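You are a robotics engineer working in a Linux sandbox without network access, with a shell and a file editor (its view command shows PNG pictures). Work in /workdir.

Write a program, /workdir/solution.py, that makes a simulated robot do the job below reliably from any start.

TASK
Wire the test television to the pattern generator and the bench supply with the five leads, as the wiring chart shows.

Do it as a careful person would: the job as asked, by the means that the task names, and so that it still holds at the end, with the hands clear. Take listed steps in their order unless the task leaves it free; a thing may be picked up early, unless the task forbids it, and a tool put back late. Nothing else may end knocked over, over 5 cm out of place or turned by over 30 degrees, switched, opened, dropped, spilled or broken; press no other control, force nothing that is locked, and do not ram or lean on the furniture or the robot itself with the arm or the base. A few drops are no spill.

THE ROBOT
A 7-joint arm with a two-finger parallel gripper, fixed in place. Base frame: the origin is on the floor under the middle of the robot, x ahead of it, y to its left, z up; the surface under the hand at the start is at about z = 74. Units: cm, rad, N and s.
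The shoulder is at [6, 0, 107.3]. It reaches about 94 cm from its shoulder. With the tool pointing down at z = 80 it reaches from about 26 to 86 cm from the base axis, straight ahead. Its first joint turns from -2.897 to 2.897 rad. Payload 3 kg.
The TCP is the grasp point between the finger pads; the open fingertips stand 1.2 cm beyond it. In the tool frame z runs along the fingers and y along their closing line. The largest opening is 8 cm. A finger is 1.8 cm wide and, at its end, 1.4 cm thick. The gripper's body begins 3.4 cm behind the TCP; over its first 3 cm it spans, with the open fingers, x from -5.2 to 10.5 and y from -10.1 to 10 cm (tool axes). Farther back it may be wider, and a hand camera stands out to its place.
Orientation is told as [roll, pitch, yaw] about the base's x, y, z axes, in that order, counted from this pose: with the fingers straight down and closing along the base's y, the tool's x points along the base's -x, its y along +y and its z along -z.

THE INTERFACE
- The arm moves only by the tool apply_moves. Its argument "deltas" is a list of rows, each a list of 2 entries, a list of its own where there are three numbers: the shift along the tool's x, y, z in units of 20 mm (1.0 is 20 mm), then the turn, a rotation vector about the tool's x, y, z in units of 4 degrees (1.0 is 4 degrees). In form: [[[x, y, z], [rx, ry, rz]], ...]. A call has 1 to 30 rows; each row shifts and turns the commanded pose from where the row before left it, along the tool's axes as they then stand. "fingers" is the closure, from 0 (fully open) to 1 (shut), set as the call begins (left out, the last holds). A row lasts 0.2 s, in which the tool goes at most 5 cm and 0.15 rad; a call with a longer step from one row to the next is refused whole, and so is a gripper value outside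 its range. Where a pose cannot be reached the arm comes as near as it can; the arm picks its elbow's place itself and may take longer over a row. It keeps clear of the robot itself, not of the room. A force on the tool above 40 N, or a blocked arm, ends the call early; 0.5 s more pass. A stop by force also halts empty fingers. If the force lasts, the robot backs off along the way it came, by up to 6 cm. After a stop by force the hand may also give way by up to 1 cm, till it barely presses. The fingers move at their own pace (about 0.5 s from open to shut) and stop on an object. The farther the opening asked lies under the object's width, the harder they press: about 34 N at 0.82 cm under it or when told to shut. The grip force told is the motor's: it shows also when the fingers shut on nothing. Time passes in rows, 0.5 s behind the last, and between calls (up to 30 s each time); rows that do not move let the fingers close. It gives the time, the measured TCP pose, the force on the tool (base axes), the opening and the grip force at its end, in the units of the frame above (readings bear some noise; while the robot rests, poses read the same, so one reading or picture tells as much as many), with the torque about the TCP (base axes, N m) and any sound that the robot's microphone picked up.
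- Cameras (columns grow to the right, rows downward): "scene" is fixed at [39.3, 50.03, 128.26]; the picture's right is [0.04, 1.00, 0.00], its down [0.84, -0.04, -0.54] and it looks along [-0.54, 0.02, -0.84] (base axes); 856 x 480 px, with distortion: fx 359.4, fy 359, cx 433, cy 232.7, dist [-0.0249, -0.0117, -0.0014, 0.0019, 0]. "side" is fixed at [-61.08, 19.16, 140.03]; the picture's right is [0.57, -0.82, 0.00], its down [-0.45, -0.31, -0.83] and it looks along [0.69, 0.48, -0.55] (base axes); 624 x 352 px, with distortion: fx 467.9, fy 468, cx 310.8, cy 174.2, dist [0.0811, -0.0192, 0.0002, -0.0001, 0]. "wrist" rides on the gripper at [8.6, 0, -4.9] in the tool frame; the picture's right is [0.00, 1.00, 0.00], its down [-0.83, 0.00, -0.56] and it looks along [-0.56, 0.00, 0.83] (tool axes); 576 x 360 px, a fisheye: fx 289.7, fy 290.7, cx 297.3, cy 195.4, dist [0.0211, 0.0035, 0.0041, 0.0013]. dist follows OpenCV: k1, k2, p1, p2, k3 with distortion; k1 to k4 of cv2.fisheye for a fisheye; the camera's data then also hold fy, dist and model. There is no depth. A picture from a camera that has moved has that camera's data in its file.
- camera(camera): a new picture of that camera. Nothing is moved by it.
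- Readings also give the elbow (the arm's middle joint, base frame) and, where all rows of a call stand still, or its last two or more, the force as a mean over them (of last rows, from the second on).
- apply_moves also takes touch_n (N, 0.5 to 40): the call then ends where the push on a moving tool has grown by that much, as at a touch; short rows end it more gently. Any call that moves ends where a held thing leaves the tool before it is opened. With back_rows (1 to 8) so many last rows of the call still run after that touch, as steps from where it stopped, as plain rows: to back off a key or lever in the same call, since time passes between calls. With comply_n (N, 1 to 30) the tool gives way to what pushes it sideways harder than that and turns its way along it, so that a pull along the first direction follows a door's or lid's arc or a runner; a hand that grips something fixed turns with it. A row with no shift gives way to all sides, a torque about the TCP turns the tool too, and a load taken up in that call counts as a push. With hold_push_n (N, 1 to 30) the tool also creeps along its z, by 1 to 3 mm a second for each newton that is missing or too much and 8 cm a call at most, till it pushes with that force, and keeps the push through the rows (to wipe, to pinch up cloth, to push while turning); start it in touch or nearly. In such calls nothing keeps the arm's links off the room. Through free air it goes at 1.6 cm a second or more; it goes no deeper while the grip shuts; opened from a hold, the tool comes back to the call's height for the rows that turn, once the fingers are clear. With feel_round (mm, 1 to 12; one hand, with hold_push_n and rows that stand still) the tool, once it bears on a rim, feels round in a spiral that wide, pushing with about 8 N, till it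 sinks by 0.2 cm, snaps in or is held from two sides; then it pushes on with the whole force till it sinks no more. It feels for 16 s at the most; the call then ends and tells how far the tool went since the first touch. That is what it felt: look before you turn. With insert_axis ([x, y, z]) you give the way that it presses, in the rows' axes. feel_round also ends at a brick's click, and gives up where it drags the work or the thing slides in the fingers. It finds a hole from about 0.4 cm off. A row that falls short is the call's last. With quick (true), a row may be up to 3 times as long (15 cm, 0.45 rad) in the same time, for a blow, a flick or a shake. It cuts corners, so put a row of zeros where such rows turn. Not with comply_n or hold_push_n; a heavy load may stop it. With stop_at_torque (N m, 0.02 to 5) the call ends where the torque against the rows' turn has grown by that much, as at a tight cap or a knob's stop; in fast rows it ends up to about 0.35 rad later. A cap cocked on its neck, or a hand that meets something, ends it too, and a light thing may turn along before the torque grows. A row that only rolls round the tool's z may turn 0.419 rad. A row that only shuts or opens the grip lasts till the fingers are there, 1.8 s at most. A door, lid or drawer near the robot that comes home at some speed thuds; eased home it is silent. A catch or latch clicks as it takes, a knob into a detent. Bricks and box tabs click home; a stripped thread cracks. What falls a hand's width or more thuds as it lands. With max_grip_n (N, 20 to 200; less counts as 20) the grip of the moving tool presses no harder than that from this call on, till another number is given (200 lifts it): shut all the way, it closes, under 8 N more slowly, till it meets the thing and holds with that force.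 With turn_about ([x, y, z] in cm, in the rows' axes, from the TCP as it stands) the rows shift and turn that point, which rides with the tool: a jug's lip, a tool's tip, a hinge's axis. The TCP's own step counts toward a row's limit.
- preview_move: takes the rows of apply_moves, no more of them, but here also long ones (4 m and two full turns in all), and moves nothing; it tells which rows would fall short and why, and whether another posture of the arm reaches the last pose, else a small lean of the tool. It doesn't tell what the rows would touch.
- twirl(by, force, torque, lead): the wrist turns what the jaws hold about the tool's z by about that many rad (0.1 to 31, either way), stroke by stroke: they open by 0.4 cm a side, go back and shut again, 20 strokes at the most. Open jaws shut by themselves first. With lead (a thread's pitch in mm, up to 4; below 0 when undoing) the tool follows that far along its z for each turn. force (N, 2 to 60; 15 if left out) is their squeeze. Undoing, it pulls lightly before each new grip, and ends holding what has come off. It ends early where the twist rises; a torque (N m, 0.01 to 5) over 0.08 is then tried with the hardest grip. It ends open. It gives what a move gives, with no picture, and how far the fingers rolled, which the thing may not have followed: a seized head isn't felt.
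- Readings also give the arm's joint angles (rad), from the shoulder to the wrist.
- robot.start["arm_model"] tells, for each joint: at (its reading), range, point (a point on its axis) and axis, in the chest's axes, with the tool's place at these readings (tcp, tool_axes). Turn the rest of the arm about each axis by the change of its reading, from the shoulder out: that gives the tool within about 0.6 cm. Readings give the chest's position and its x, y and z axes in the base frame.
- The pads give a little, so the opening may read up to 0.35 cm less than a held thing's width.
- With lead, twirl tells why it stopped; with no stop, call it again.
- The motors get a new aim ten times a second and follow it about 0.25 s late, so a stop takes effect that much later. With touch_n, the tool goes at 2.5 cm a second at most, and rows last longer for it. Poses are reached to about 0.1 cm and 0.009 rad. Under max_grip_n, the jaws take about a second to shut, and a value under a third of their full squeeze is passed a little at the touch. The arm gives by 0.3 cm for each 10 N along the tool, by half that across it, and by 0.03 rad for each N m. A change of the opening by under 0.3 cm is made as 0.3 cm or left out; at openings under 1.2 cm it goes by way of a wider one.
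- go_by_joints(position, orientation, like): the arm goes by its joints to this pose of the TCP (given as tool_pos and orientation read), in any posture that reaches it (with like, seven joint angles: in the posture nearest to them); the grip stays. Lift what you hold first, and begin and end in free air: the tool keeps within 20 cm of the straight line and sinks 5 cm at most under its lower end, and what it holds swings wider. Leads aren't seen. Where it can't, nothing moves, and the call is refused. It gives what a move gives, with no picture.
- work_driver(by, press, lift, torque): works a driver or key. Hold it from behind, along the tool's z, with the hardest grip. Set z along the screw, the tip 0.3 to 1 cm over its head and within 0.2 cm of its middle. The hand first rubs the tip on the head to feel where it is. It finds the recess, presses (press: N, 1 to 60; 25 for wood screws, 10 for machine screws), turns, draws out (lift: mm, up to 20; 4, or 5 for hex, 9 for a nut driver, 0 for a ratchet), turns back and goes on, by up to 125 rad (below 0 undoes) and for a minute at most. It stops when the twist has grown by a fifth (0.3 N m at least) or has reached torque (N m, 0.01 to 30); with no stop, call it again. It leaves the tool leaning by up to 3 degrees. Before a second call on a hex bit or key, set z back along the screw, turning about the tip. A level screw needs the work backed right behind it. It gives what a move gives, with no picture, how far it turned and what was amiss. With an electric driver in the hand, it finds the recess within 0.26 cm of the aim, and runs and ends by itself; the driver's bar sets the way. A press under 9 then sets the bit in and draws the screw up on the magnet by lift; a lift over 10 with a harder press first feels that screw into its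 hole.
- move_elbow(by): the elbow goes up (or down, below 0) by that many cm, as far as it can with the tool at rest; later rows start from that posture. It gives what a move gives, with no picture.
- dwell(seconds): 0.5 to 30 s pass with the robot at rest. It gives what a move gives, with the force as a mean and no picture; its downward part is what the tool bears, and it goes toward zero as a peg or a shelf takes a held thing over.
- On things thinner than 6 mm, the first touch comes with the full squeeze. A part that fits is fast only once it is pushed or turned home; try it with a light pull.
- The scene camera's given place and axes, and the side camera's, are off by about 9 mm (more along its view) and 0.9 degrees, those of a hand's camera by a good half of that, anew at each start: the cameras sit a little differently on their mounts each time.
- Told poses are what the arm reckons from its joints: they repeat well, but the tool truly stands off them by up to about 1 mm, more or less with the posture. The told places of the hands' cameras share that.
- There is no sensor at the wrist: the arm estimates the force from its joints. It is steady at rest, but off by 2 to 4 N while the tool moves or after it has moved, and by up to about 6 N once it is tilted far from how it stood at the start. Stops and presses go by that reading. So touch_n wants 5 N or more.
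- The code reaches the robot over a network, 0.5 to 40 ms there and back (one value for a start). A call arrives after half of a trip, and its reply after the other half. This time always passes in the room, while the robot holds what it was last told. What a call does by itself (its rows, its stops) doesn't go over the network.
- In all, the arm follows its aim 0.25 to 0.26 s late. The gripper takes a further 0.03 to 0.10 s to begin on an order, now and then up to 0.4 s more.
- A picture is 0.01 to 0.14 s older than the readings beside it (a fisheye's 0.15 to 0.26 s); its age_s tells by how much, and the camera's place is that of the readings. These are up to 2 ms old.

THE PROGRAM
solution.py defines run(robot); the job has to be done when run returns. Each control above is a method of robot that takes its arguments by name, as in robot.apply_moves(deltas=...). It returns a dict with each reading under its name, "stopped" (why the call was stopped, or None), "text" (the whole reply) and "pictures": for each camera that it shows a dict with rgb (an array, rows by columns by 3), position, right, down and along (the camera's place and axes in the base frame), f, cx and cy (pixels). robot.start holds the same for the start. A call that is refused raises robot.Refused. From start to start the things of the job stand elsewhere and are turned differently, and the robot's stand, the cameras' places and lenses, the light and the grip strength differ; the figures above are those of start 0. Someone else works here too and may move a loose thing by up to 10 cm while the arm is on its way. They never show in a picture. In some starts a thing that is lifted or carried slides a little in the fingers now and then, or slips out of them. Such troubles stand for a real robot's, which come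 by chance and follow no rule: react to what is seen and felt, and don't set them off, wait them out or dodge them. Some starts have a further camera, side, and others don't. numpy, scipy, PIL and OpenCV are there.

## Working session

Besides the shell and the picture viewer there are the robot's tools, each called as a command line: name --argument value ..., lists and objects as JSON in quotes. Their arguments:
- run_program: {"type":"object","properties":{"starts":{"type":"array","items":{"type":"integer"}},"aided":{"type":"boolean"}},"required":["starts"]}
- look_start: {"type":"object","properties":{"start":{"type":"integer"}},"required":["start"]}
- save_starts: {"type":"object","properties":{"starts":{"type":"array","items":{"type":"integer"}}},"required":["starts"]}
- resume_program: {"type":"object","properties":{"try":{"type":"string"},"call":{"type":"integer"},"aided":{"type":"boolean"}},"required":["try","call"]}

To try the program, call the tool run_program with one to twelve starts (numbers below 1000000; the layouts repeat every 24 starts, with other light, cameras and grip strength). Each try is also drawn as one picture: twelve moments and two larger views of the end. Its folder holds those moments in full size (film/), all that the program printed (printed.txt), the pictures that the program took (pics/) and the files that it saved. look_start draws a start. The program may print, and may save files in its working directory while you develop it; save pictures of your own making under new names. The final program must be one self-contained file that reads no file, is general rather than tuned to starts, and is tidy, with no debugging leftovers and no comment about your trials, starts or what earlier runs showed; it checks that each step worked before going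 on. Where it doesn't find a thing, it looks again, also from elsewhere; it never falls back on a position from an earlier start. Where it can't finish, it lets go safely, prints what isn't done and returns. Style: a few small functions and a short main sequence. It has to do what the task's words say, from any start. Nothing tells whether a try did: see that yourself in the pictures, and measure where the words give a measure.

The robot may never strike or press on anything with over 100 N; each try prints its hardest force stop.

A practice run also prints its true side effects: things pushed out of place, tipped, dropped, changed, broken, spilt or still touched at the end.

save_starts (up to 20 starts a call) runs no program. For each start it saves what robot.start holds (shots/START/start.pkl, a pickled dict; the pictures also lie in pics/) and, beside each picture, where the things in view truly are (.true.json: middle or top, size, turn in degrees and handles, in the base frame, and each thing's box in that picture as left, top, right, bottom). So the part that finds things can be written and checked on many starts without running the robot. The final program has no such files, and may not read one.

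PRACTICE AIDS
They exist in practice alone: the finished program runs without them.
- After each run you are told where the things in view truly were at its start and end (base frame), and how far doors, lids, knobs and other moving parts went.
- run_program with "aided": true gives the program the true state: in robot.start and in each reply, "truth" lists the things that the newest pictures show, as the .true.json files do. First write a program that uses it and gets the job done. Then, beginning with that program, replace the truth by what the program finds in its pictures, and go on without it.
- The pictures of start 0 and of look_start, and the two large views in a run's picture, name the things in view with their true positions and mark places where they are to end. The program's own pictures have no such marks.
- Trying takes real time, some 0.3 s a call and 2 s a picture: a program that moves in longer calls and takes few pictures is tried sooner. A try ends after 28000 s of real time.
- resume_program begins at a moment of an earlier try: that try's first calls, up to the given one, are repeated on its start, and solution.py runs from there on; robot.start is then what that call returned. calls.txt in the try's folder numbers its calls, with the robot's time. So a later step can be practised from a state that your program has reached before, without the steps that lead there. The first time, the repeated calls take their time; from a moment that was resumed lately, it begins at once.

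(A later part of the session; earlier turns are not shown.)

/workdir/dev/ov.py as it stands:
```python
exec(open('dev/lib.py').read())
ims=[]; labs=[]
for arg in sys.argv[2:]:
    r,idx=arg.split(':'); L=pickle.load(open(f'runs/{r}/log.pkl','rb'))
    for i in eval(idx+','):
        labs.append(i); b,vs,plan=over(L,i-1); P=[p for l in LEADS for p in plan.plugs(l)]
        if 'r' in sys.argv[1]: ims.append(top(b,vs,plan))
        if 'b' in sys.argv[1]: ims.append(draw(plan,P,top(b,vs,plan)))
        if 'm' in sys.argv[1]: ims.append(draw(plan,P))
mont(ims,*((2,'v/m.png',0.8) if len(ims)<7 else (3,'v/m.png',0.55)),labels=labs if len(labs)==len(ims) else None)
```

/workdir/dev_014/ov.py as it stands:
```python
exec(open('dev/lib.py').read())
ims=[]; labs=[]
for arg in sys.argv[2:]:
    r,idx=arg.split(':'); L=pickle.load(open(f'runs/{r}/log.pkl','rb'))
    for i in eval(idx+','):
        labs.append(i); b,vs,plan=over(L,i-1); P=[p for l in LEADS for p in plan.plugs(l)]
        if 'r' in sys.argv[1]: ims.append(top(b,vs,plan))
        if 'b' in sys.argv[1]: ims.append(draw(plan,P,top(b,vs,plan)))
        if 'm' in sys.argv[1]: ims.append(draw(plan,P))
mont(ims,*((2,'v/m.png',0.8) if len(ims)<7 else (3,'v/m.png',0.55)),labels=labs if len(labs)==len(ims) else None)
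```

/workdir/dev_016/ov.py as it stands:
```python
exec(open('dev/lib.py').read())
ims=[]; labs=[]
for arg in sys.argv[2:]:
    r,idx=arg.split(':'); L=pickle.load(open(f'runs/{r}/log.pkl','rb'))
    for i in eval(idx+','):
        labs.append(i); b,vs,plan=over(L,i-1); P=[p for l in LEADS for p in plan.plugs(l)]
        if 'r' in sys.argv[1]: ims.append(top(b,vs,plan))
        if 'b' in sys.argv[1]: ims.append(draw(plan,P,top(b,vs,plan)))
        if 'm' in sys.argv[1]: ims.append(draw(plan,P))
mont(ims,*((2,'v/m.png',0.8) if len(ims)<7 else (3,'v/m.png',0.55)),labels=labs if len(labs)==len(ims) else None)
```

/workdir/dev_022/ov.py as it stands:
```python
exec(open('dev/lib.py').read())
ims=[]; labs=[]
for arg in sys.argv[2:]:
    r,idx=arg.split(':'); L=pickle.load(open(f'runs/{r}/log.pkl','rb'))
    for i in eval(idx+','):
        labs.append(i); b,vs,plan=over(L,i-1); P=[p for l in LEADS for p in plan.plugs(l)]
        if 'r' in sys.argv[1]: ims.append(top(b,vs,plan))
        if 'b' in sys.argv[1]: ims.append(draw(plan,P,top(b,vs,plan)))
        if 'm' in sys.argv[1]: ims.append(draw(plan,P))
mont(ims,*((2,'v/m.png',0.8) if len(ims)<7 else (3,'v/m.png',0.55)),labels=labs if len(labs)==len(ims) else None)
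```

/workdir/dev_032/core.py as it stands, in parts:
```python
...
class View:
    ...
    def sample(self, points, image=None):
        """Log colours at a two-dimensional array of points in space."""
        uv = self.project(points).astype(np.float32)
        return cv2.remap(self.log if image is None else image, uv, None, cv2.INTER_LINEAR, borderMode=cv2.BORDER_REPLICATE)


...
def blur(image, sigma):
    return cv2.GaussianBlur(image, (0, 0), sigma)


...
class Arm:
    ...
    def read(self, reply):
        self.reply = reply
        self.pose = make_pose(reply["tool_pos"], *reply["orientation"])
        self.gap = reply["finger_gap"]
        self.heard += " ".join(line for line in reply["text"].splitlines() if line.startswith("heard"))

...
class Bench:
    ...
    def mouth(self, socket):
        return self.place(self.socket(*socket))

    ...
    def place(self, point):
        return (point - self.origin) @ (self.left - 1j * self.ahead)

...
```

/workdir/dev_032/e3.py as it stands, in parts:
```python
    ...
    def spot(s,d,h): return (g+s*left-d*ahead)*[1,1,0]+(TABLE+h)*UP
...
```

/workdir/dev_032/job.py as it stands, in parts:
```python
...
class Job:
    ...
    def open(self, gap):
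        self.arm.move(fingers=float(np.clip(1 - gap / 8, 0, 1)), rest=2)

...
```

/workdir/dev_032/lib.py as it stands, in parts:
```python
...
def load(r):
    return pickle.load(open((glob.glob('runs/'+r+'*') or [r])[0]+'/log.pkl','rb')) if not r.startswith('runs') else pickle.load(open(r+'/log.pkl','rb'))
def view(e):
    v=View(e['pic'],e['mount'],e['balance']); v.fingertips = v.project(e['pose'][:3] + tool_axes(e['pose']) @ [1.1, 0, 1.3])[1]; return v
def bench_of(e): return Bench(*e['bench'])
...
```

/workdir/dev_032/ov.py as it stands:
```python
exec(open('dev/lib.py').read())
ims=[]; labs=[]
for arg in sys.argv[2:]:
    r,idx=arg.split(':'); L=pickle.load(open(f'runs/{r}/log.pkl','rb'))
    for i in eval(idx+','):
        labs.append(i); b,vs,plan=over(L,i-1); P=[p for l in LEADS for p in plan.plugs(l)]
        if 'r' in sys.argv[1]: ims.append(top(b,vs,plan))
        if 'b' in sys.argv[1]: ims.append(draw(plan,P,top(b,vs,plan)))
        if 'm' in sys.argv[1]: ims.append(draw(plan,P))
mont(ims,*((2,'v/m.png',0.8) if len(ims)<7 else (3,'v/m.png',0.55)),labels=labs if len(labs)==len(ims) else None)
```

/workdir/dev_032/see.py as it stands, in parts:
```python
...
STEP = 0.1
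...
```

```bash
cd /workdir; grep -E "^[0-9]+ [A-Z]" runs/032_start96/notes.txt | cut -c1-90; grep -c SEAT runs/032_*/notes.txt | tr '\n' ' '
```

```text
11 RAKE white (12.6+7.4j) grip (-4.3-1.3j) 1.5 0.35 4.5
13 RAKE black (-28.1+4.4j) grip (-5.3+1.2j) 1.5 0.35 5.13
15 LAY_FREE blue (24+10.3j) grip (-0.3+0.6j) 1.62 0.17 3.36
18 RAKE black (22.6+6.1j) grip (-4.4-1.2j) 1.5 0.35 5.82
20 PLUG_IN red (16.5+16.8j) grip (-0.3+0j) 1.62 0.17 2.2
24 PLUG_IN blue (-28.5+13.2j) grip (-0.3-0j) 1.77 0.17 2.2
28 PLUG_IN yellow (-33.4+21.6j) grip (-0.3+0j) 1.62 0.17 2.2
32 RAKE black (-27.9+8.8j) grip (-9.4+1j) 1.5 0.35 3.05
34 LAY_FREE white (-38.3+8.7j) grip (-0.3-1.7j) 1.62 0.17 5.68
37 RAKE black (-28+9.1j) grip (-11.1+1.8j) 1.5 0.35 2.79
39 LAY_FREE black (22.5+11.5j) grip (-0.3-0j) 1.62 0.17 3.0
46 SEAT yellow television grip 0.16
48 LAY_FREE blue (23.5+32.5j) grip (-0.3+0j) 1.62 0.17 2.2
55 LAY_FREE black (26.9+21.3j) grip (-0.3+0j) 1.62 0.17 3.0
62 SEAT blue television grip 0.96
64 RAKE black (-24.9+9.6j) grip (-6+1.2j) 1.5 0.35 2.25
70 LAY_FREE black (25.2+18.2j) grip (-0.3+0j) 1.62 0.17 3.0
77 PLUG_IN white (12.4+11.3j) grip (-0.3+0j) 1.62 0.17 2.2
85 PLUG_IN yellow (16.7+21.7j) grip (-0.3-0j) 1.62 0.17 2.2
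97 SEAT blue television grip 1.48
105 PLUG_IN blue (20.2+29.4j) grip (-0.3+0j) 1.62 0.17 2.2
113 PLUG_IN black (26.9+21.1j) grip (-0.3-0j) 1.62 0.17 3.0
121 LAY_FREE blue (-12.9+22.6j) grip (-0-0j) 1.77 0.17 2.2
124 PLUG_IN blue (-15.4+27.4j) grip (-0.3+0j) 1.62 0.17 2.2
128 LAY_FREE black (-25.7+11.7j) grip (-14.1-0.8j) 1.33 0 1.4
130 PLUG_IN red (-34.8+28.6j) grip (-0.3+0j) 1.62 0.17 2.2
138 PLUG_IN black (-23.7+10.5j) grip (-0.3-2.9j) 1.77 0.17 8
145 PLUG_IN white (-39.4+17.3j) grip (-0.3-0j) 1.62 0.17 2.2
153 PLUG_IN black (-23.8+10.6j) grip (-0.8-2.9j) 1.77 0.17 8
160 LAY_FREE black (-24.1+10.5j) grip (-4.2+0.4j) 1.33 0 1.4
166 PLUG_IN black (-24+10.7j) grip (-0.8-2.9j) 1.77 0.17 8
173 PLUG_IN black (-23.8+10.7j) grip (-0.8-2.9j) 1.77 0.17 8
180 PLUG_IN black (-24.1+10.7j) grip (-0.8-2.9j) 1.77 0.17 8
187 PLUG_IN black (-23.9+10.8j) grip (-0.8-2.9j) 1.77 0.17 8
194 LAY_FREE black (-24.1+10.7j) grip (-0.8-2.9j) 1.77 0.17 8
201 PLUG_IN black (-24+10.8j) grip (-0.8-2.9j) 1.77 0.17 8
208 PLUG_IN black (-24.1+10.8j) grip (-0.8-2.9j) 1.77 0.17 8
215 PLUG_IN black (-24.5+10.8j) grip (-0.8-2.3j) 1.77 0.17 7.64
222 LAY_FREE black (-25+11.4j) grip (-5.2-0.2j) 1.33 0 1.4
234 LAY_FREE yellow (-22.8+12.8j) grip (-4.3-0.1j) 1.33 0 1.4
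240 PLUG_IN yellow (-22.7+12.9j) grip (-0+0j) 1.77 0.17 2.2
247 PLUG_IN yellow (-22.8+13j) grip (-0+0j) 1.77 0.17 2.2
254 LAY_FREE yellow (-22.7+12.9j) grip (-0+0j) 1.77 0.17 2.2
261 PLUG_IN yellow (-22.6+12.9j) grip (-0+0.6j) 2.62 0.17 3.36
269 LAY_FREE yellow (-31.1+22.6j) grip (-0.3+0j) 1.62 0.17 2.2
276 PLUG_IN yellow (-29.9+25.1j) grip 0.6j 1.62 0.17 3.36
284 LAY_FREE black (-25.6+13.1j) grip (-0.3+0.6j) 1.65 0 4.16
291 SEAT white generator grip 0.24
291 SEAT red generator grip 0.16
293 RAKE white (-25.7+22.6j) grip 1.3j 1.5 0.35 4
295 PLUG_IN red (-29.6+15.5j) grip (-0.3-0j) 1.62 0.17 2.2
299 LAY_FREE white (-27.8+17.4j) grip (-0.3+0j) 1.77 0.17 2.2
306 PLUG_IN white (-33.7+19.6j) grip (-0.3+0j) 1.62 0.17 2.2
314 LAY_FREE black (-24.3+17.4j) grip (-0.3+0.6j) 1.65 0 4.16
321 PLUG_IN black (-25.1+16.9j) grip -0j 1.77 0.17 4.35
328 PLUG_IN black (-24.8+16.9j) grip (-0.8+0j) 1.77 0.17 4.35
342 RAKE black (-23.1+24.2j) grip -1.2j 1.54 -0.7 4
348 PLUG_IN black (-23+23.9j) grip (-0-0j) 1.77 0.17 3.0
runs/032_start100/notes.txt:0 runs/032_start101/notes.txt:0 runs/032_start102/notes.txt:0 runs/032_start103/notes.txt:0 runs/032_start104/notes.txt:0 runs/032_start105/notes.txt:1 runs/032_start106/notes.txt:1 runs/032_start107/notes.txt:0 runs/032_start96/notes.txt:5 runs/032_start97/notes.txt:0 runs/032_start98/notes.txt:0 runs/032_start99/notes.txt:0 
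```

```bash
cd /workdir && for s in 97 98 99 100 101 102 103 104 105 106 107; do echo -n "$s: "; grep likeness runs/032_start$s/notes.txt | tail -10 | awk '{printf "%s %s/%s  ", substr($2,1,3),$3,$4}'; echo; done; grep SEAT runs/032_start{97,98,99,100,101,102,103,104,105,106,107}/notes.txt
```

```text
97: blu 0.98/-0.04  blu 0.99/-0.04  bla 0.92/-0.32  bla 0.96/-0.24  yel 0.98/-0.08  yel 0.97/-0.08  whi 0.95/0.0  whi 0.97/-0.12  red 0.96/-0.04  red 0.96/-0.08  
98: blu 0.97/0.04  blu 0.97/-0.12  bla 0.96/-0.36  bla 0.92/-0.28  yel 1.0/-0.12  yel 0.99/-0.16  whi 0.95/0.0  whi 0.97/-0.12  red 0.96/-0.12  red 0.97/-0.2  
99: blu 0.96/-0.04  blu 0.98/-0.08  bla 0.85/-0.36  bla 0.84/-0.24  yel 0.93/-0.12  yel 0.99/-0.08  whi 0.92/-0.08  whi 0.94/-0.12  red 0.91/-0.12  red 0.98/-0.12  
100: blu 0.92/-0.04  blu 0.96/-0.12  bla 0.96/-0.36  bla 0.95/-0.32  yel 1.0/-0.12  yel 1.0/-0.08  whi 0.97/-0.04  whi 0.96/-0.08  red 0.98/-0.08  red 0.98/-0.04  
101: blu 0.85/-0.08  blu 0.98/-0.04  bla 0.84/-0.24  bla 0.92/-0.16  yel 0.98/-0.12  yel 0.99/-0.08  whi 0.98/-0.08  whi 0.95/-0.04  red 0.99/-0.12  red 0.97/-0.08  
102: blu 0.95/0.0  blu 0.98/0.04  bla 0.85/-0.24  bla 0.93/-0.24  yel 0.97/0.0  yel 0.96/0.0  whi 0.9/0.04  whi 0.93/-0.08  red 0.92/-0.04  red 0.94/-0.08  
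103: blu 0.95/0.0  blu 0.86/-0.12  bla 0.92/-0.32  bla 0.97/-0.32  yel 0.99/-0.04  yel 0.99/-0.08  whi 0.98/0.0  whi 0.95/-0.08  red 0.99/-0.04  red 0.95/-0.04  
104: blu 0.97/0.08  blu 0.93/-0.04  bla 0.97/-0.2  bla 0.98/-0.24  yel 0.89/-0.04  yel 0.97/-0.04  whi 0.95/0.12  whi 0.95/0.0  red 0.97/0.0  red 0.96/0.12  
105: blu 0.96/0.12  blu 0.99/-0.04  bla 0.95/-0.24  bla 0.9/-0.16  yel 0.98/-0.08  yel 0.99/0.0  whi 0.96/0.0  whi 0.95/-0.04  red 0.97/-0.04  red 0.98/0.04  
106: blu 0.96/-0.12  blu 0.99/0.0  bla 0.93/-0.24  bla 0.94/-0.16  yel 0.98/0.0  yel 0.98/0.04  whi 0.95/0.08  whi 0.96/0.04  red 0.95/-0.04  red 0.98/0.0  
107: blu 0.96/-0.12  blu 0.99/-0.08  bla 0.96/-0.28  bla 0.95/-0.24  yel 1.0/-0.08  yel 1.0/0.04  whi 0.97/0.0  whi 0.97/-0.04  red 0.99/-0.08  red 0.98/0.04  
runs/032_start105/notes.txt:73 SEAT blue supply grip 0.2
runs/032_start106/notes.txt:73 SEAT blue television grip 0.16
```

```bash
cd /workdir && grep -v "likeness\|options\|^tool_pos\|^orient\|^force\|^wrist\|^finger\|^joint\|^elbow" runs/032_start96/notes.txt | awk '/^20 PLUG/,/^77 PLUG/' | cut -c1-150 | head -110; python dev/ov.py b 032_start96:11,20,32,39,48,55
```

```text
20 PLUG_IN red (16.5+16.8j) grip (-0.3+0j) 1.62 0.17 2.2
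  close (0.38-0.29j) -0.08 0.99
  down (16.2+16.9j) 1.69 F [0 1 2] gap 2.22 
  shut (16.2+16.9j) 1.7 F [0 1 2] gap 1.15 
  carried (-3.7+9j) 8.47 F [-1  0  1] gap 1.15 
  pre (-3.7+3.8j) 5.57 F [0 1 0] gap 1.15 
  feel (-3.7+1.9j) 5.59 F [-1 -2  0] gap 1.15 row 5: it sank and bears again, or is held from two sides;  heard: snap
  short (0.05+0.12j)
t 162.7 blu(-29,13)0.99 blu(19,29)0.99 bla(23,12)0.99 bla(-28,9)0.97 yel(17,22)0.99 yel(-34,22)0.99 whi(12,12)0.99 whi(-38,9)0.99 red(-35,29)0.99 
24 PLUG_IN blue (-28.5+13.2j) grip (-0.3-0j) 1.77 0.17 2.2
  close (0.06-0.02j) 0.68 0.97
  down (-28.2+13.1j) 1.7 F [-1  1  1] gap 2.22 
  shut (-28.2+13.1j) 1.7 F [-1  1  1] gap 1.15 
  carried (-12.2+8.9j) 8.41 F [0 1 0] gap 1.15 
  pre (-12.2+3.5j) 5.5 F [-1  0  1] gap 1.15 
  feel (-12.2+2j) 5.57 F [ 0 -2 -1] gap 1.15 row 5: it sank and bears again, or is held from two sides;  heard: snap
  short (0.11+0.01j)
t 197.5 blu(23,32)0.99 bla(-28,9)0.98 bla(23,12)0.99 yel(17,22)0.99 yel(-33,22)0.99 whi(13,12)0.99 whi(-38,9)0.99 red(-35,29)0.99 
28 PLUG_IN yellow (-33.4+21.6j) grip (-0.3+0j) 1.62 0.17 2.2
  close (0.18-0.05j) -0.04 0.99
  down (-33.2+21.6j) 1.64 F [0 0 1] gap 2.18 
  shut (-33.2+21.6j) 1.64 F [0 0 1] gap 1.15 
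  carried (-23.4+8.9j) 8.48 F [ 0 -1  0] gap 1.15 
  pre (-23.4+3.8j) 5.52 F [0 0 0] gap 1.15 
  feel (-23.3+1.9j) 5.43 F [-2 -2 -1] gap 1.15 row 5: it sank and bears again, or is held from two sides;  heard: snap
  short (0.11+0.02j)
t 231.1 blu(23,33)0.99 bla(23,12)0.99 bla(-28,9)0.98 yel(18,22)0.99 whi(13,12)0.99 whi(-38,9)0.98 red(-35,29)0.99 
32 RAKE black (-27.9+8.8j) grip (-9.4+1j) 1.5 0.35 3.05
  down (-18.7+6.9j) 1.48 F [0 0 2] gap 0.0 
  raked (-18.8+9.9j) 1.49 F [-2  1  0] gap 0.0 
  elbow [1.564, 0.454, 0.344, 1.403, -0.028, 1.669, 0.33] None [ 0.09  0.07  0.    0.   -0.    0.  ]
t 254.6 blu(23,32)0.99 bla(23,12)0.99 bla(-28,9)0.95 yel(17,22)0.99 whi(13,12)0.98 whi(-38,9)0.99 red(-35,29)0.99 
34 LAY_FREE white (-38.3+8.7j) grip (-0.3-1.7j) 1.62 0.17 5.68
  close (0.18-0.05j) 0.6 0.98
  down (-38.2+10.5j) 1.6 F [-1  0  1] gap 5.7 
  shut (-38.3+10.5j) 1.62 F [-1  1  0] gap 1.15 
  target (-37.5+16.7j) 170.07
  carried (-37.5+16.8j) 8.49 F [-1  0  0] gap 1.15 
t 284.2 blu(23,33)0.99 bla(-28,9)0.99 bla(23,12)0.99 yel(18,22)0.99 whi(12,11)0.99 whi(-38,17)0.99 red(-35,29)0.99 
37 RAKE black (-28+9.1j) grip (-11.1+1.8j) 1.5 0.35 2.79
  down (-17+8.9j) 1.55 F [0 1 0] gap 0.0 
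  raked (-17+11.7j) 1.56 F [-1  2 -1] gap 0.0 
t 305.5 blu(23,32)0.99 bla(-28,10)0.98 bla(23,11)0.99 yel(18,22)0.99 whi(-38,17)0.99 whi(12,11)0.98 red(-35,29)0.99 
39 LAY_FREE black (22.5+11.5j) grip (-0.3-0j) 1.62 0.17 3.0
  close (-0.09-0.23j) 0.32 0.96
  down (22+11.5j) 1.65 F [ 0 -1  2] gap 3.0 
  shut (22+11.5j) 1.66 F [ 0 -1  2] gap 2.04 
  target (26.7+20.9j) 22.35
  carried (26.5+21j) 8.62 F [-1  1  0] gap 2.04 
t 334.8 blu(23,32)0.99 bla(27,21)0.99 bla(-23,10)0.84 yel(17,22)0.99 whi(12,11)0.99 whi(-38,17)0.99 red(-35,29)0.99 {'yellow'}
  resync [ 0.14 -0.14 -0.06]
46 SEAT yellow television grip 0.16
  down (-23.3+2j) 5.33 F [-1  1  0] gap 2.18 
  shut (-23.3+2j) 5.33 F [-1  0  0] gap 1.18 
  feel (-23.2+2j) 5.36 F [-1  0  0] gap 1.18 row 5: it sank and bears again, or is held from two sides; 
  short (0.15+0.09j)
  more (-23.2+2j) 5.27 F [-1 -4  1] gap 1.18 row 10: F changed by as much as was ask
  short (0.13+0.04j)
  inspected False
t 374.2 blu(23,32)0.99 bla(27,21)0.99 bla(-23,10)0.79 yel(18,22)0.99 whi(12,11)0.99 whi(-38,17)0.99 red(-35,29)0.99 {'black', 'yellow'}
  inspected True
48 LAY_FREE blue (23.5+32.5j) grip (-0.3+0j) 1.62 0.17 2.2
  resync [-0.05  0.29 -0.12]
  close (0.14-0.13j) -0.3 0.98
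  down (23.3+32.4j) 1.65 F [-2  0  2] gap 2.18 
  shut (23.3+32.4j) 1.65 F [-2  0  2] gap 1.15 
  target (19.7+28.9j) 29.02
  carried (19.8+28.9j) 8.55 F [-2  0  1] gap 1.15 
  elbow [1.531, 0.464, 0.391, 1.398, -0.045, 1.674, 0.337] None [-0.02  0.05  0.    0.01  0.    0.01]
  resync [-0.01  0.29 -0.14]
t 415.2 blu(20,29)0.99 bla(27,21)0.98 bla(-23,10)0.80 yel(18,22)0.99 whi(12,11)0.99 whi(-38,17)0.99 red(-35,29)0.99 {'black'}
55 LAY_FREE black (26.9+21.3j) grip (-0.3+0j) 1.62 0.17 3.0
  close -0.14j 0.36 0.96
  down (26.6+21.1j) 1.56 F [0 0 2] gap 3.0 
  shut (26.6+21.1j) 1.56 F [0 0 1] gap 2.0 
  target (24.7+17.9j) 13.68
  carried (24.6+17.9j) 8.43 F [1 0 0] gap 2.0 
t 445.1 blu(20,29)0.99 bla(25,18)0.98 bla(-25,10)0.97 yel(17,22)0.99 whi(12,11)0.99 whi(-38,17)0.99 red(-35,29)0.99 {'yellow'}
62 SEAT blue television grip 0.96
  down (-12.4+2.9j) 5.26 F [0 1 2] gap 2.15 
  shut (-12.3+2.9j) 5.24 F [-3  0  2] gap 1.18 
  feel (-12.1+2.9j) 5.2 F [-1 -1  0] gap 1.18 row 5: it sank and bears again, or is held from two sides; 
  short (0.16+0.94j)
  inspected False
t 481.7 blu(20,29)0.99 bla(25,18)0.99 bla(-25,10)0.94 yel(17,22)0.99 whi(12,11)0.98 whi(-38,17)0.99 red(-35,29)0.99 {'yellow'}
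  inspected True
64 RAKE black (-24.9+9.6j) grip (-6+1.2j) 1.5 0.35 2.25
  down (-18.9+9.9j) 1.47 F [0 2 1] gap 0.0 
  raked (-18.9+12.1j) 1.43 F [0 5 1] gap 0.0 
t 512.1 blu(20,29)0.98 bla(25,18)0.98 bla(-25,12)0.96 yel(17,22)0.99 whi(12,11)0.99 whi(-38,17)0.99 red(-35,29)0.99 {'yellow'}
  inspected True
70 LAY_FREE black (25.2+18.2j) grip (-0.3+0j) 1.62 0.17 3.0
  close (-0.12-0.21j) 0.67 0.96
  down (24.8+18j) 1.53 F [-1 -1  2] gap 3.03 
  shut (24.8+18j) 1.52 F [-1 -1  2] gap 2.0 
  target (26.7+20.9j) 18.91
  carried (26.6+20.8j) 8.39 F [0 1 0] gap 2.0 
t 550.2 blu(20,29)0.99 bla(27,21)0.99 bla(-23,12)0.88 yel(17,22)0.99 whi(-38,17)0.99 whi(12,11)0.98 red(-35,29)0.99 {'yellow'}
  resync [ 0.09  0.13 -0.17]
  inspected True
77 PLUG_IN white (12.4+11.3j) grip (-0.3+0j) 1.62 0.17 2.2
```

View /workdir/v/m.png

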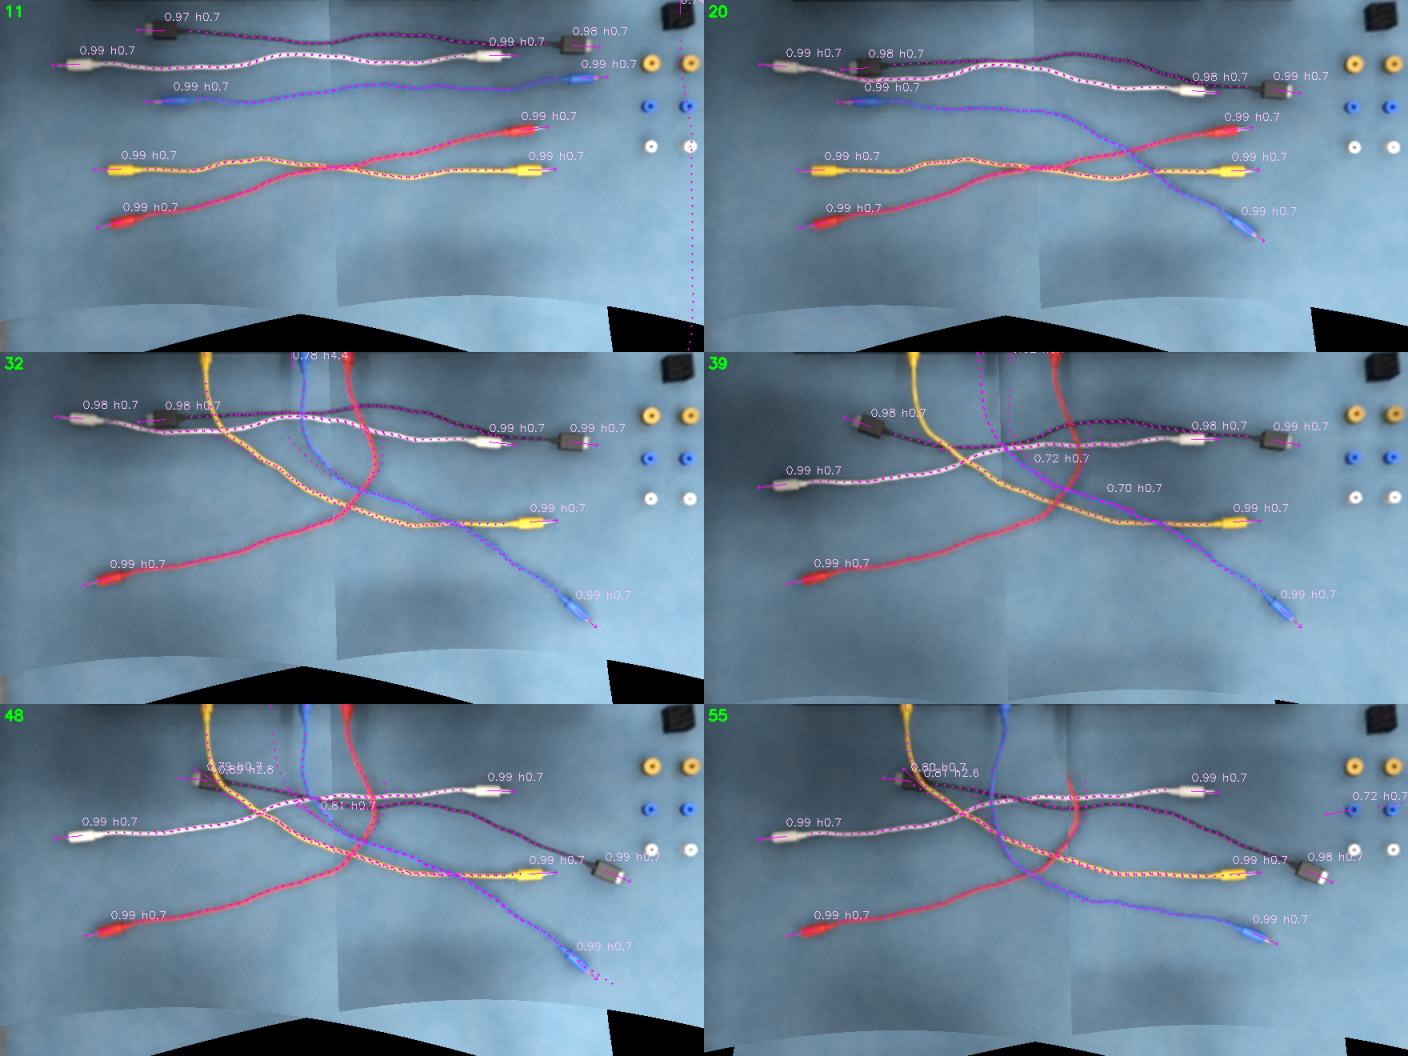

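```bash
cd /workdir && grep -E "^  options|^[0-9]+ [A-Z]" runs/032_start96/notes.txt | head -32 | cut -c1-200; cat dev/ch.py; cat dev/lib.py | head -40
```

```text
  options rake-whi13:1.7 rake-bla-28:3.9 lay_-blu-27:4.0 lay_-blu24:4.2 rake-bla23:6.5 plug-blu-27:25.1 plug-red17:25.5 lay_-yel17:45.3
11 RAKE white (12.6+7.4j) grip (-4.3-1.3j) 1.5 0.35 4.5
  options rake-bla-28:3.1 lay_-blu24:4.2 lay_-red17:4.4 rake-bla23:6.2 lay_-whi13:11.2 plug-blu-27:25.1 plug-red17:25.6 plug-whi13:32.5
13 RAKE black (-28.1+4.4j) grip (-5.3+1.2j) 1.5 0.35 5.13
  options lay_-blu24:4.2 lay_-red17:4.4 lay_-blu-27:4.6 lay_-whi-38:4.7 rake-bla23:6.2 rake-bla-28:7.2 lay_-whi13:11.2 plug-red17:25.6
15 LAY_FREE blue (24+10.3j) grip (-0.3+0.6j) 1.62 0.17 3.36
  options rake-bla23:1.3 lay_-blu-28:4.5 lay_-whi-38:4.7 rake-bla-28:7.2 plug-whi12:25.3 plug-blu-28:25.6 plug-red17:25.6 plug-yel-34:26.1
18 RAKE black (22.6+6.1j) grip (-4.4-1.2j) 1.5 0.35 5.82
  options plug-red16:0.6 plug-blu-29:0.7 plug-yel-34:1.0 lay_-red16:4.4 lay_-blu-29:4.6 lay_-whi-38:4.7 lay_-bla23:6.2 rake-bla-28:7.1
20 PLUG_IN red (16.5+16.8j) grip (-0.3+0j) 1.62 0.17 2.2
  options plug-blu-29:0.4 lay_-blu-29:4.3 lay_-whi-38:4.7 lay_-bla23:7.1 rake-bla-28:7.1 plug-whi12:8.0 lay_-whi12:11.7 plug-blu19:15.9
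24 PLUG_IN blue (-28.5+13.2j) grip (-0.3-0j) 1.77 0.17 2.2
  options plug-yel-33:1.4 rake-bla-28:2.6 lay_-yel17:4.1 lay_-whi-38:4.7 lay_-bla23:7.2 plug-whi13:8.2 plug-bla-28:8.8 lay_-whi13:11.9
28 PLUG_IN yellow (-33.4+21.6j) grip (-0.3+0j) 1.62 0.17 2.2
  options rake-bla-28:3.7 lay_-whi-38:4.7 lay_-bla23:6.8 plug-whi13:8.1 plug-bla-28:8.9 lay_-whi13:11.8 lay_-bla-28:12.6 plug-blu23:15.9
32 RAKE black (-27.9+8.8j) grip (-9.4+1j) 1.5 0.35 3.05
  options lay_-whi-38:4.7 rake-bla-28:6.3 lay_-blu23:8.0 lay_-bla23:8.0 lay_-yel17:9.7 lay_-whi13:11.8 plug-whi13:33.1 plug-blu23:40.9
34 LAY_FREE white (-38.3+8.7j) grip (-0.3-1.7j) 1.62 0.17 5.68
  options rake-bla-28:5.6 lay_-bla23:7.3 lay_-blu23:8.0 lay_-yel18:9.0 lay_-whi12:12.9 plug-yel18:30.4 plug-whi12:34.2 plug-blu23:40.9
37 RAKE black (-28+9.1j) grip (-11.1+1.8j) 1.5 0.35 2.79
  options lay_-bla23:4.0 lay_-blu23:8.0 lay_-yel18:9.2 lay_-whi12:12.1 plug-whi12:33.4 lay_-bla-28:34.0 plug-blu23:40.9 lay_-red-35:45.1
39 LAY_FREE black (22.5+11.5j) grip (-0.3-0j) 1.62 0.17 3.0
46 SEAT yellow television grip 0.16
  options lay_-blu23:8.0 lay_-yel18:9.5 lay_-bla27:11.0 plug-whi12:25.3 plug-blu23:40.9 lay_-whi12:45.0 lay_-red-35:45.3 lay_-bla-23:46.0
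48 LAY_FREE blue (23.5+32.5j) grip (-0.3+0j) 1.62 0.17 2.2
  options lay_-bla27:12.0 lay_-bla-23:15.4 plug-whi12:25.3 plug-blu20:40.9 lay_-whi12:45.0 lay_-yel18:45.2 lay_-red-35:45.3 lay_-whi-38:49.0
55 LAY_FREE black (26.9+21.3j) grip (-0.3+0j) 1.62 0.17 3.0
62 SEAT blue television grip 0.96
  options rake-bla-25:8.9 lay_-bla25:24.0 plug-whi12:25.3 plug-yel17:26.0 lay_-bla-25:39.1 plug-blu20:40.9 lay_-whi12:45.0 lay_-red-35:45.3
64 RAKE black (-24.9+9.6j) grip (-6+1.2j) 1.5 0.35 2.25
  options lay_-bla25:24.0 plug-whi12:25.3 plug-yel17:26.6 lay_-bla-25:40.9 plug-blu20:40.9 lay_-whi12:45.0 lay_-red-35:45.3 lay_-yel17:46.2
70 LAY_FREE black (25.2+18.2j) grip (-0.3+0j) 1.62 0.17 3.0
# replay the planner's choice on a logged overview
exec(open('dev/lib.py').read())
def note(*a): print(*a)
for arg in sys.argv[1:]:
    r,idx=arg.split(':'); L=pickle.load(open(f'runs/{r}/log.pkl','rb'))
    for i in eval(idx+','):
        t=time.time(); b,vs,mat=over(L,i-1); plan=Plan(b,mat,L[i-1]['empty'],[]); t1=time.time()
        s=plan.choose(); t2=time.time()
        if s:
            f=plan.free_spot(s.plug,s.grip); print(r,i,s.action,s.plug.lead,np.round(s.plug.place,1),np.round(s.grip.place,1),round(s.grip.opening,1),'spot',f and np.round(f.place,1),plan.miscounted,'t %.1f %.1f %.1f'%(t1-t,t2-t1,time.time()-t2))
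import pickle,sys,json,time; sys.path.insert(0,'dev')
exec(open('dev/core.py').read()+open('dev/see.py').read()+open('dev/plan.py').read()+open('dev/job.py').read())
from mont import mont
np.set_printoptions(precision=2,suppress=True,linewidth=200)
def note(*a): pass
COL=dict(blue=(255,80,0),black=(0,200,0),yellow=(0,255,255),white=(255,255,255),red=(0,0,255))
def paint(M): return np.clip(sum(M[k][...,None]*np.float32(COL[k]) for k in M),0,255).astype(np.uint8)
def draw(plan,plugs,im=None):
    im=paint(plan.colours) if im is None else im; px=lambda z:(int(((z-plan.places[0,0])/STEP).real),int(((z-plan.places[0,0])/STEP).imag))
    for p in plugs:
        cv2.arrowedLine(im,px(p.place),px(p.place+3.5*p.way),(255,0,255),1)
        for c in p.cord: cv2.circle(im,px(c),1,(255,0,255),-1)
        cv2.putText(im,'%.2f h%.1f'%(p.score,p.height),px(p.place-1.3j),0,0.45,(255,200,255),1)
    return im
import glob
def load(r):
    return pickle.load(open((glob.glob('runs/'+r+'*') or [r])[0]+'/log.pkl','rb')) if not r.startswith('runs') else pickle.load(open(r+'/log.pkl','rb'))
def view(e):
    v=View(e['pic'],e['mount'],e['balance']); v.fingertips = v.project(e['pose'][:3] + tool_axes(e['pose']) @ [1.1, 0, 1.3])[1]; return v
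def bench_of(e): return Bench(*e['bench'])
def top(b,views,plan,gain=1.3):
    pts=b.spot(plan.places,0.6); out=np.zeros(pts.shape,np.uint8); best=np.full(pts.shape[:2],1e9)
    for v in views:
        dist=np.where(v.sees(pts),np.linalg.norm(pts-v.eye,axis=-1),1e9); m=dist<best; best[m]=dist[m]
        out[m]=np.clip(v.sample(pts,v.picture['rgb'])[...,::-1]*gain,0,255).astype(np.uint8)[m]
    return out
def over(L,i):
    "the overview whose second picture is entry i"
    b=bench_of(L[i]); vs=[view(L[i-1]),view(L[i])]
    return b,vs,Mat(b,vs)
def truth(e,b):
    return [(t['name'].split()[0],b.place(np.array(t['centre'])),t['centre'][2]-TABLE,np.exp(1j*(np.radians(t['yaw'])-b.yaw)),t['tilt']) for t in e['truth'] if t['name'].endswith('plug')]
```

```bash
cd /workdir && grep "likeness blue" runs/032_start96/notes.txt | awk '{printf "%s/%s ", $3,$4}'; echo; grep -v "likeness\|options\|^tool_pos\|^orient\|^force\|^wrist\|^finger\|^joint\|^elbow" runs/032_start96/notes.txt | awk '/^97 SEAT/,/^105 PLUG/' | cut -c1-150 | head -20; cat dev/ins.py; python - <<'EOF'
exec(open('/workdir/dev/lib.py').read())
L=load('032_start96')
ims=[]
for i in list(range(42,46))+list(range(58,62))+list(range(93,97)):
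    e=L[i]; b=bench_of(e); v=view(e); p=b.place(e['pose'][:3])
    if abs(p.real+16)<2 or abs(p.real)<2:
        pl=np.arange(-22,-2,0.04)+1j*np.arange(-1,7,0.04)[:,None]
        im=v.sample(b.spot(pl,4.5),v.picture['rgb'])[...,::-1].copy()
        cv2.putText(im,'%d %.0f'%(i,p.real),(5,20),0,0.7,(0,255,0),2); ims.append(im)
cv2.imwrite('/workdir/v/m.png',np.vstack([np.hstack(ims[k:k+2]) for k in range(0,len(ims)-1,2)]))
EOF
```

```text
-0.0/1.48 0.88/-0.04 0.0/1.48 0.89/-0.04 -0.0/1.48 0.69/0.96 0.0/1.48 0.85/-0.04 0.0/1.48 0.9/-0.04 0.0/1.48 0.89/-0.04 0.0/1.48 0.83/-0.04 0.0/1.48 0.69/1.48 -0.0/1.48 -0.0/1.48 0.0/1.48 -0.0/1.48 0.94/-0.04 -0.0/1.48 0.97/0.0 0.83/-0.04 0.98/0.08 0.83/-0.04 0.98/-0.04 0.9/-0.04 0.97/-0.24 0.84/-0.04 0.96/-0.04 0.91/-0.04 0.97/-0.04 0.94/-0.04 0.97/-0.12 0.91/-0.04 0.98/-0.04 0.92/-0.04 0.98/-0.04 0.92/-0.04 0.98/0.0 0.82/-0.04 0.98/0.0 0.96/-0.04 0.97/-0.12 0.79/0.08 0.97/-0.12 0.94/-0.04 0.98/-0.08 0.83/-0.04 0.95/-0.08 0.91/-0.04 0.97/-0.12 0.91/0.04 0.96/-0.04 0.9/-0.04 0.94/-0.08 0.97/-0.04 0.97/0.0 0.93/-0.04 0.97/-0.12 0.94/0.0 0.98/-0.04 0.96/-0.04 0.97/-0.04 0.9/-0.04 0.96/0.0 0.83/0.08 0.97/0.0 0.86/-0.04 0.98/0.0 0.84/-0.04 0.92/0.0 0.93/-0.04 0.97/0.0 0.96/-0.04 0.97/0.0 0.84/-0.04 0.97/-0.08 0.85/-0.04 0.97/-0.04 0.95/-0.04 0.97/-0.08 0.87/-0.04 
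97 SEAT blue television grip 1.48
  down (-12.3+3.5j) 5.24 F [1 2 2] gap 2.18 
  shut (-12.3+3.5j) 5.24 F [1 2 2] gap 1.15 
  feel (-12.1+3.4j) 5.4 F [ 1 -2  1] gap 1.15 row 5: it sank and bears again, or is held from two sides; 
  short (0.21+1.46j)
  rock 0.08
  feel (-12.2+3.3j) 5.31 F [-5 -8 -3] gap 1.15 
  short (0.07+1.34j)
  rock -0.08
  feel (-12.3+3j) 5.63 F [-1 -5 -2] gap 1.15 
  short (-0.01+1.1j)
  inspected False
  resync [0.12 0.17 0.15]
t 718.7 blu(20,29)0.99 bla(27,21)0.99 bla(-23,12)0.86 whi(-39,17)0.99 red(-35,29)0.99 {'blue', 'yellow'}
  inspected False
t 737.0 blu(20,29)0.99 blu(-12,22)0.98 bla(27,21)0.99 bla(-23,12)0.86 whi(-39,17)0.99 red(-35,29)0.99 {'yellow'}
  inspected True
105 PLUG_IN blue (20.2+29.4j) grip (-0.3+0j) 1.62 0.17 2.2
exec(open('dev/lib.py').read())
ims=[]
for r in sys.argv[1:]:
    L=pickle.load(open(f'runs/{r}/log.pkl','rb')); E=[e for e in L if e['tag']=='inspect'][-2:]
    b=bench_of(E[0]); vs=sorted([view(e) for e in E],key=lambda v:-b.place(v.eye).real)
    row=[]
    for v,c in zip(vs[::-1],(-37-2j,-8-2j)):
        t=TopView(b,v,c,30+12j,4.5); pts=b.spot(t.places,4.5)
        row.append(np.vstack([np.clip(v.sample(pts,v.picture['rgb'])[...,::-1]*1.4,0,255).astype(np.uint8),paint(t.colours)]))
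    ims.append(cv2.resize(np.hstack(row),None,fx=1.8,fy=1.8,interpolation=cv2.INTER_CUBIC))
cv2.imwrite('v/m.png',np.vstack(ims))
```

View /workdir/v/m.png

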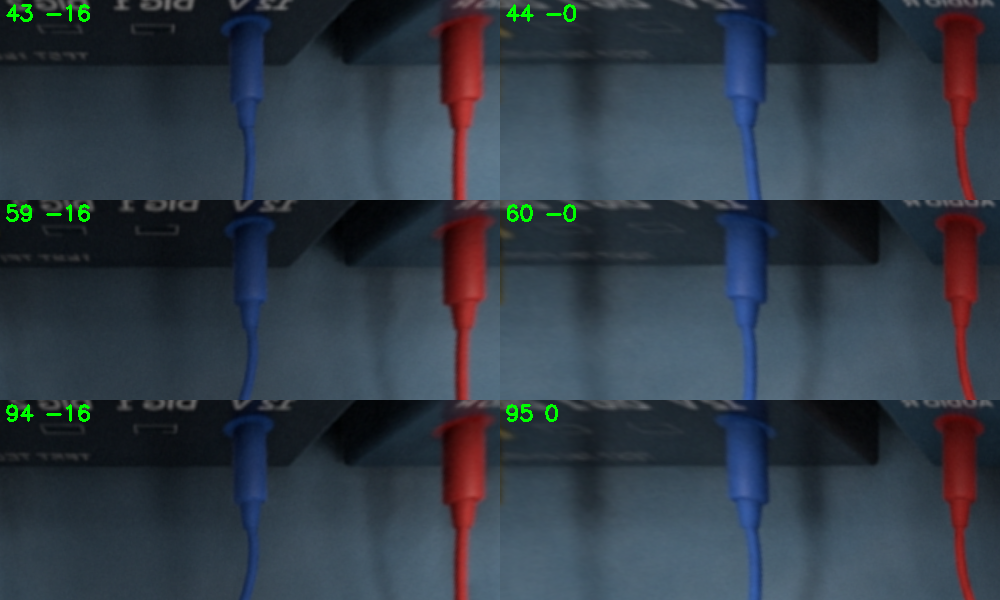

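```bash
cd /workdir && cat > dev/t17.py <<'EOF'
exec(open('/workdir/dev/lib.py').read())
L=load('032_start96'); ims=[]
for i in (43,59,94,60):
    e=L[i]; b=bench_of(e); v=view(e); home=b.mouth(('television',4))+1.5j; height=4.5
    strip = np.arange(-9, 9, STEP) + 1j * np.arange(0, 3.6, STEP)[:, None]
    log = blur(v.sample(b.spot(home + strip, height)), 0.7); row=[]
    for w in ([-0.5,-1,1.5],[-1,0,1],[0,-1,1]):
        tint=log@w; t=(tint-np.median(tint,axis=1,keepdims=True))[:,60:120]
        print(i,w,np.round(np.percentile(t,[10,50,90]),2)); row.append(np.clip(128+t*250,0,255))
    row.append(np.clip(np.exp(log[:,60:120,1])*2,0,255))
    ims.append(np.hstack(row))
cv2.imwrite('/workdir/v/m.png',cv2.resize(np.vstack(ims).astype(np.uint8),None,fx=4,fy=4,interpolation=cv2.INTER_NEAREST))
EOF
python dev/t17.py
```

```text
43 [-0.5, -1, 1.5] [-0.01  0.01  0.64]
43 [-1, 0, 1] [-0.02  0.01  0.55]
43 [0, -1, 1] [-0.01  0.01  0.37]
59 [-0.5, -1, 1.5] [-0.01  0.01  0.64]
59 [-1, 0, 1] [-0.02  0.01  0.55]
59 [0, -1, 1] [-0.01  0.01  0.37]
94 [-0.5, -1, 1.5] [-0.02  0.01  0.63]
94 [-1, 0, 1] [-0.02  0.01  0.54]
94 [0, -1, 1] [-0.01  0.01  0.37]
60 [-0.5, -1, 1.5] [-0.    0.01  0.69]
60 [-1, 0, 1] [-0.    0.01  0.6 ]
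60 [0, -1, 1] [-0.    0.    0.39]
```

View /workdir/v/m.png

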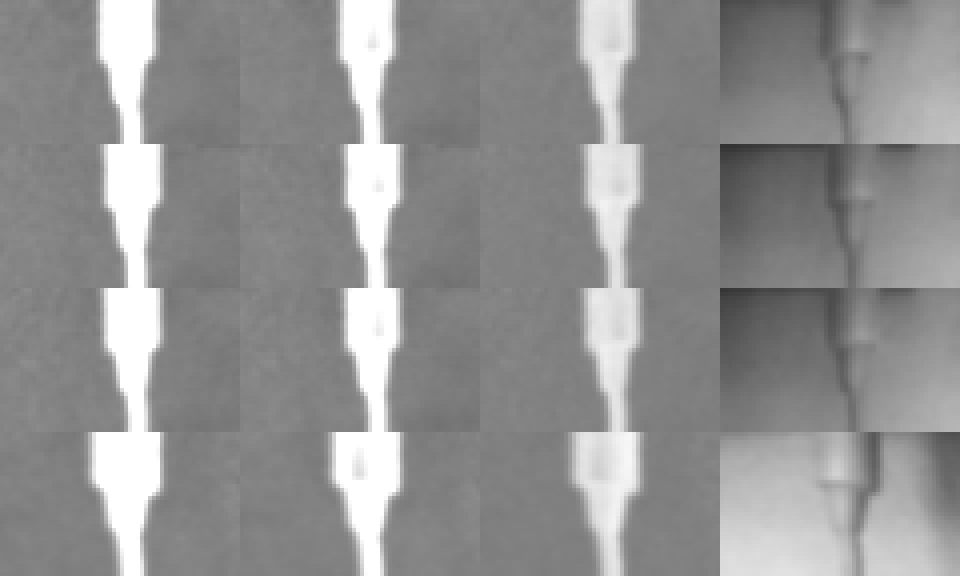

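```bash
cd /workdir && grep -v "options\|^tool_pos\|^orient\|^force\|^wrist\|^finger\|^joint\|^elbow" runs/032_start104/notes.txt | awk '/PLUG_IN red \(-/,0' | grep -E "^[0-9]+ |short|feel|more|pre|resync" | cut -c1-130 | head -40;  grep -h -A6 "SEAT" runs/032_start10[56]/notes.txt | cut -c1-130; python - <<'EOF'
exec(open('/workdir/dev/lib.py').read())
L=load('032_start104')
ims=[]
for e in L[-4:]:
    b=bench_of(e); v=view(e); p=b.place(e['pose'][:3])
    pl=p.real+np.arange(-9,9,0.03)+1j*np.arange(-1,7,0.03)[:,None]
    im=np.clip(1.3*v.sample(b.spot(pl,4.5),v.picture['rgb'])[...,::-1],0,255).astype(np.uint8)
    for d in (0,3): cv2.line(im,(0,int((d+1)/.03)),(600,int((d+1)/.03)),(0,255,0),1)
    cv2.putText(im,'%.0f'%(p.real),(5,20),0,0.7,(0,255,0),2); ims.append(im)
cv2.imwrite('/workdir/v/m.png',np.vstack([np.hstack(ims[k:k+2]) for k in range(0,len(ims)-1,2)]))
EOF
```

```text
59 PLUG_IN red (-31.2+26.4j) grip (-0.3-0j) 1.62 0.17 2.2
  pre (-30.7+3.6j) 5.57 F [ 0  0 -1] gap 1.15 
  feel (-30.6+1.7j) 5.24 F [ 4 -1 -1] gap 1.15 row 5: it sank and bears again, or is held from two sides;  heard: snap
  short (0.09-0.05j)
  resync [-0.18 -0.08  0.12]
63 PLUG_IN yellow (-25.3+24.1j) grip (-0.3-0j) 1.62 0.17 2.2
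  pre (-23.3+3.7j) 5.49 F [-2  1  0] gap 1.15 
  feel (-23.2+1.4j) 5.43 F [-2  1  0] gap 1.15 row 5: it sank and bears again, or is held from two sides;  heard: snap
  short (0.1-0.29j)
73 SEAT blue supply grip 0.2
  down (18.6+1.8j) 5.23 F [ 1 -2  0] gap 2.2 
  shut (18.6+1.9j) 5.22 F [ 0 -1  0] gap 1.18 
  feel (18.7+1.8j) 5.26 F [-1 -2  0] gap 1.18 row 5: it sank and bears again, or is held from two sides; 
  short (0.01+0.11j)
  more (18.7+1.8j) 5.18 F [-4 -3  0] gap 1.18 row 10: F changed by as much as was ask
  short (0.01+0.06j)
--
73 SEAT blue television grip 0.16
  down (-12.3+2j) 5.35 F [-1  0  2] gap 2.18 
  shut (-12.3+2j) 5.35 F [-1  0  2] gap 1.18 
  feel (-12.2+1.9j) 5.42 F [-3 -1  2] gap 1.18 row 5: it sank and bears again, or is held from two sides; 
  short (0.01+0.13j)
  more (-12.3+1.9j) 5.29 F [-2  0  1] gap 1.18 row 10: F changed by as much as was ask
  short (-0.04+0.05j)
```

View /workdir/v/m.png

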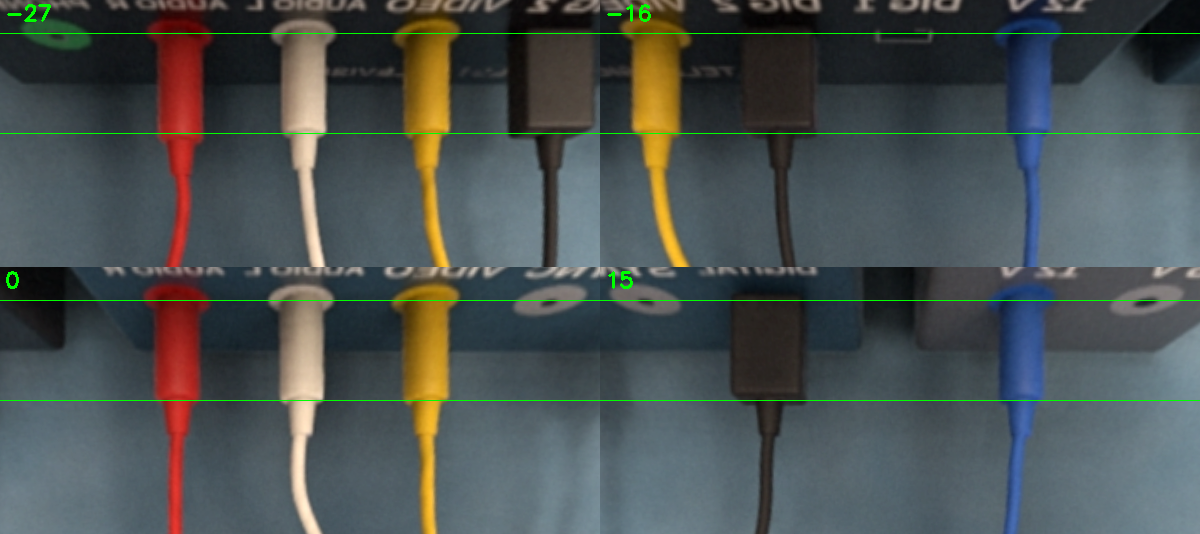

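```bash
cd /workdir && cat dev/res.py; ls runs/032_start104 runs/032_start104/pics | head -30; ls runs/032_start104/film | head -20
```

```text
# compact summary of runs: steps, kinds, anomalies
import sys,re,glob
for r in sorted(glob.glob('runs/'+sys.argv[1]+'*')):
    t=open(r+'/notes.txt').read(); steps=re.split(r'\n(?=\d+ [A-Z_]+ )',t)[1:]; out=[]
    for s in steps:
        w=s.split(); k=w[1][0]+w[2][:3]
        if w[1]=='PLUG_IN': k=w[2][:3]+('' if 'snap' in s else '!'+w[0])+'~'*s.count('  rock')
        elif w[1]=='SEAT': k='SEAT'+w[2][:3]+w[0]
        elif w[1]=='LAY_FREE' and 'carried' not in s: k+='!'+w[0]
        if 'at 40 N' in s: k+='#F'+w[0]
        if 'inspected False' in s: k+='?'
        out.append(k)
    print(r[9:],len(steps),' '.join(out))
runs/032_start104:
calls.txt
film
film.png
log.pkl
notes.txt
pics
printed.txt
solution.py

runs/032_start104/pics:
000_scene.json
000_scene.png
000_side.json
000_side.png
000_wrist.json
000_wrist.png
002_wrist.json
002_wrist.png
006_wrist.json
006_wrist.png
008_wrist.json
008_wrist.png
011_wrist.json
011_wrist.png
013_wrist.json
013_wrist.png
015_wrist.json
015_wrist.png
018_wrist.json
00_0s.png
01_23s.png
02_56s.png
03_77s.png
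04_100s.png
05_130s.png
06_181s.png
07_229s.png
08_289s.png
09_361s.png
10_470s.png
11_566s.png
```

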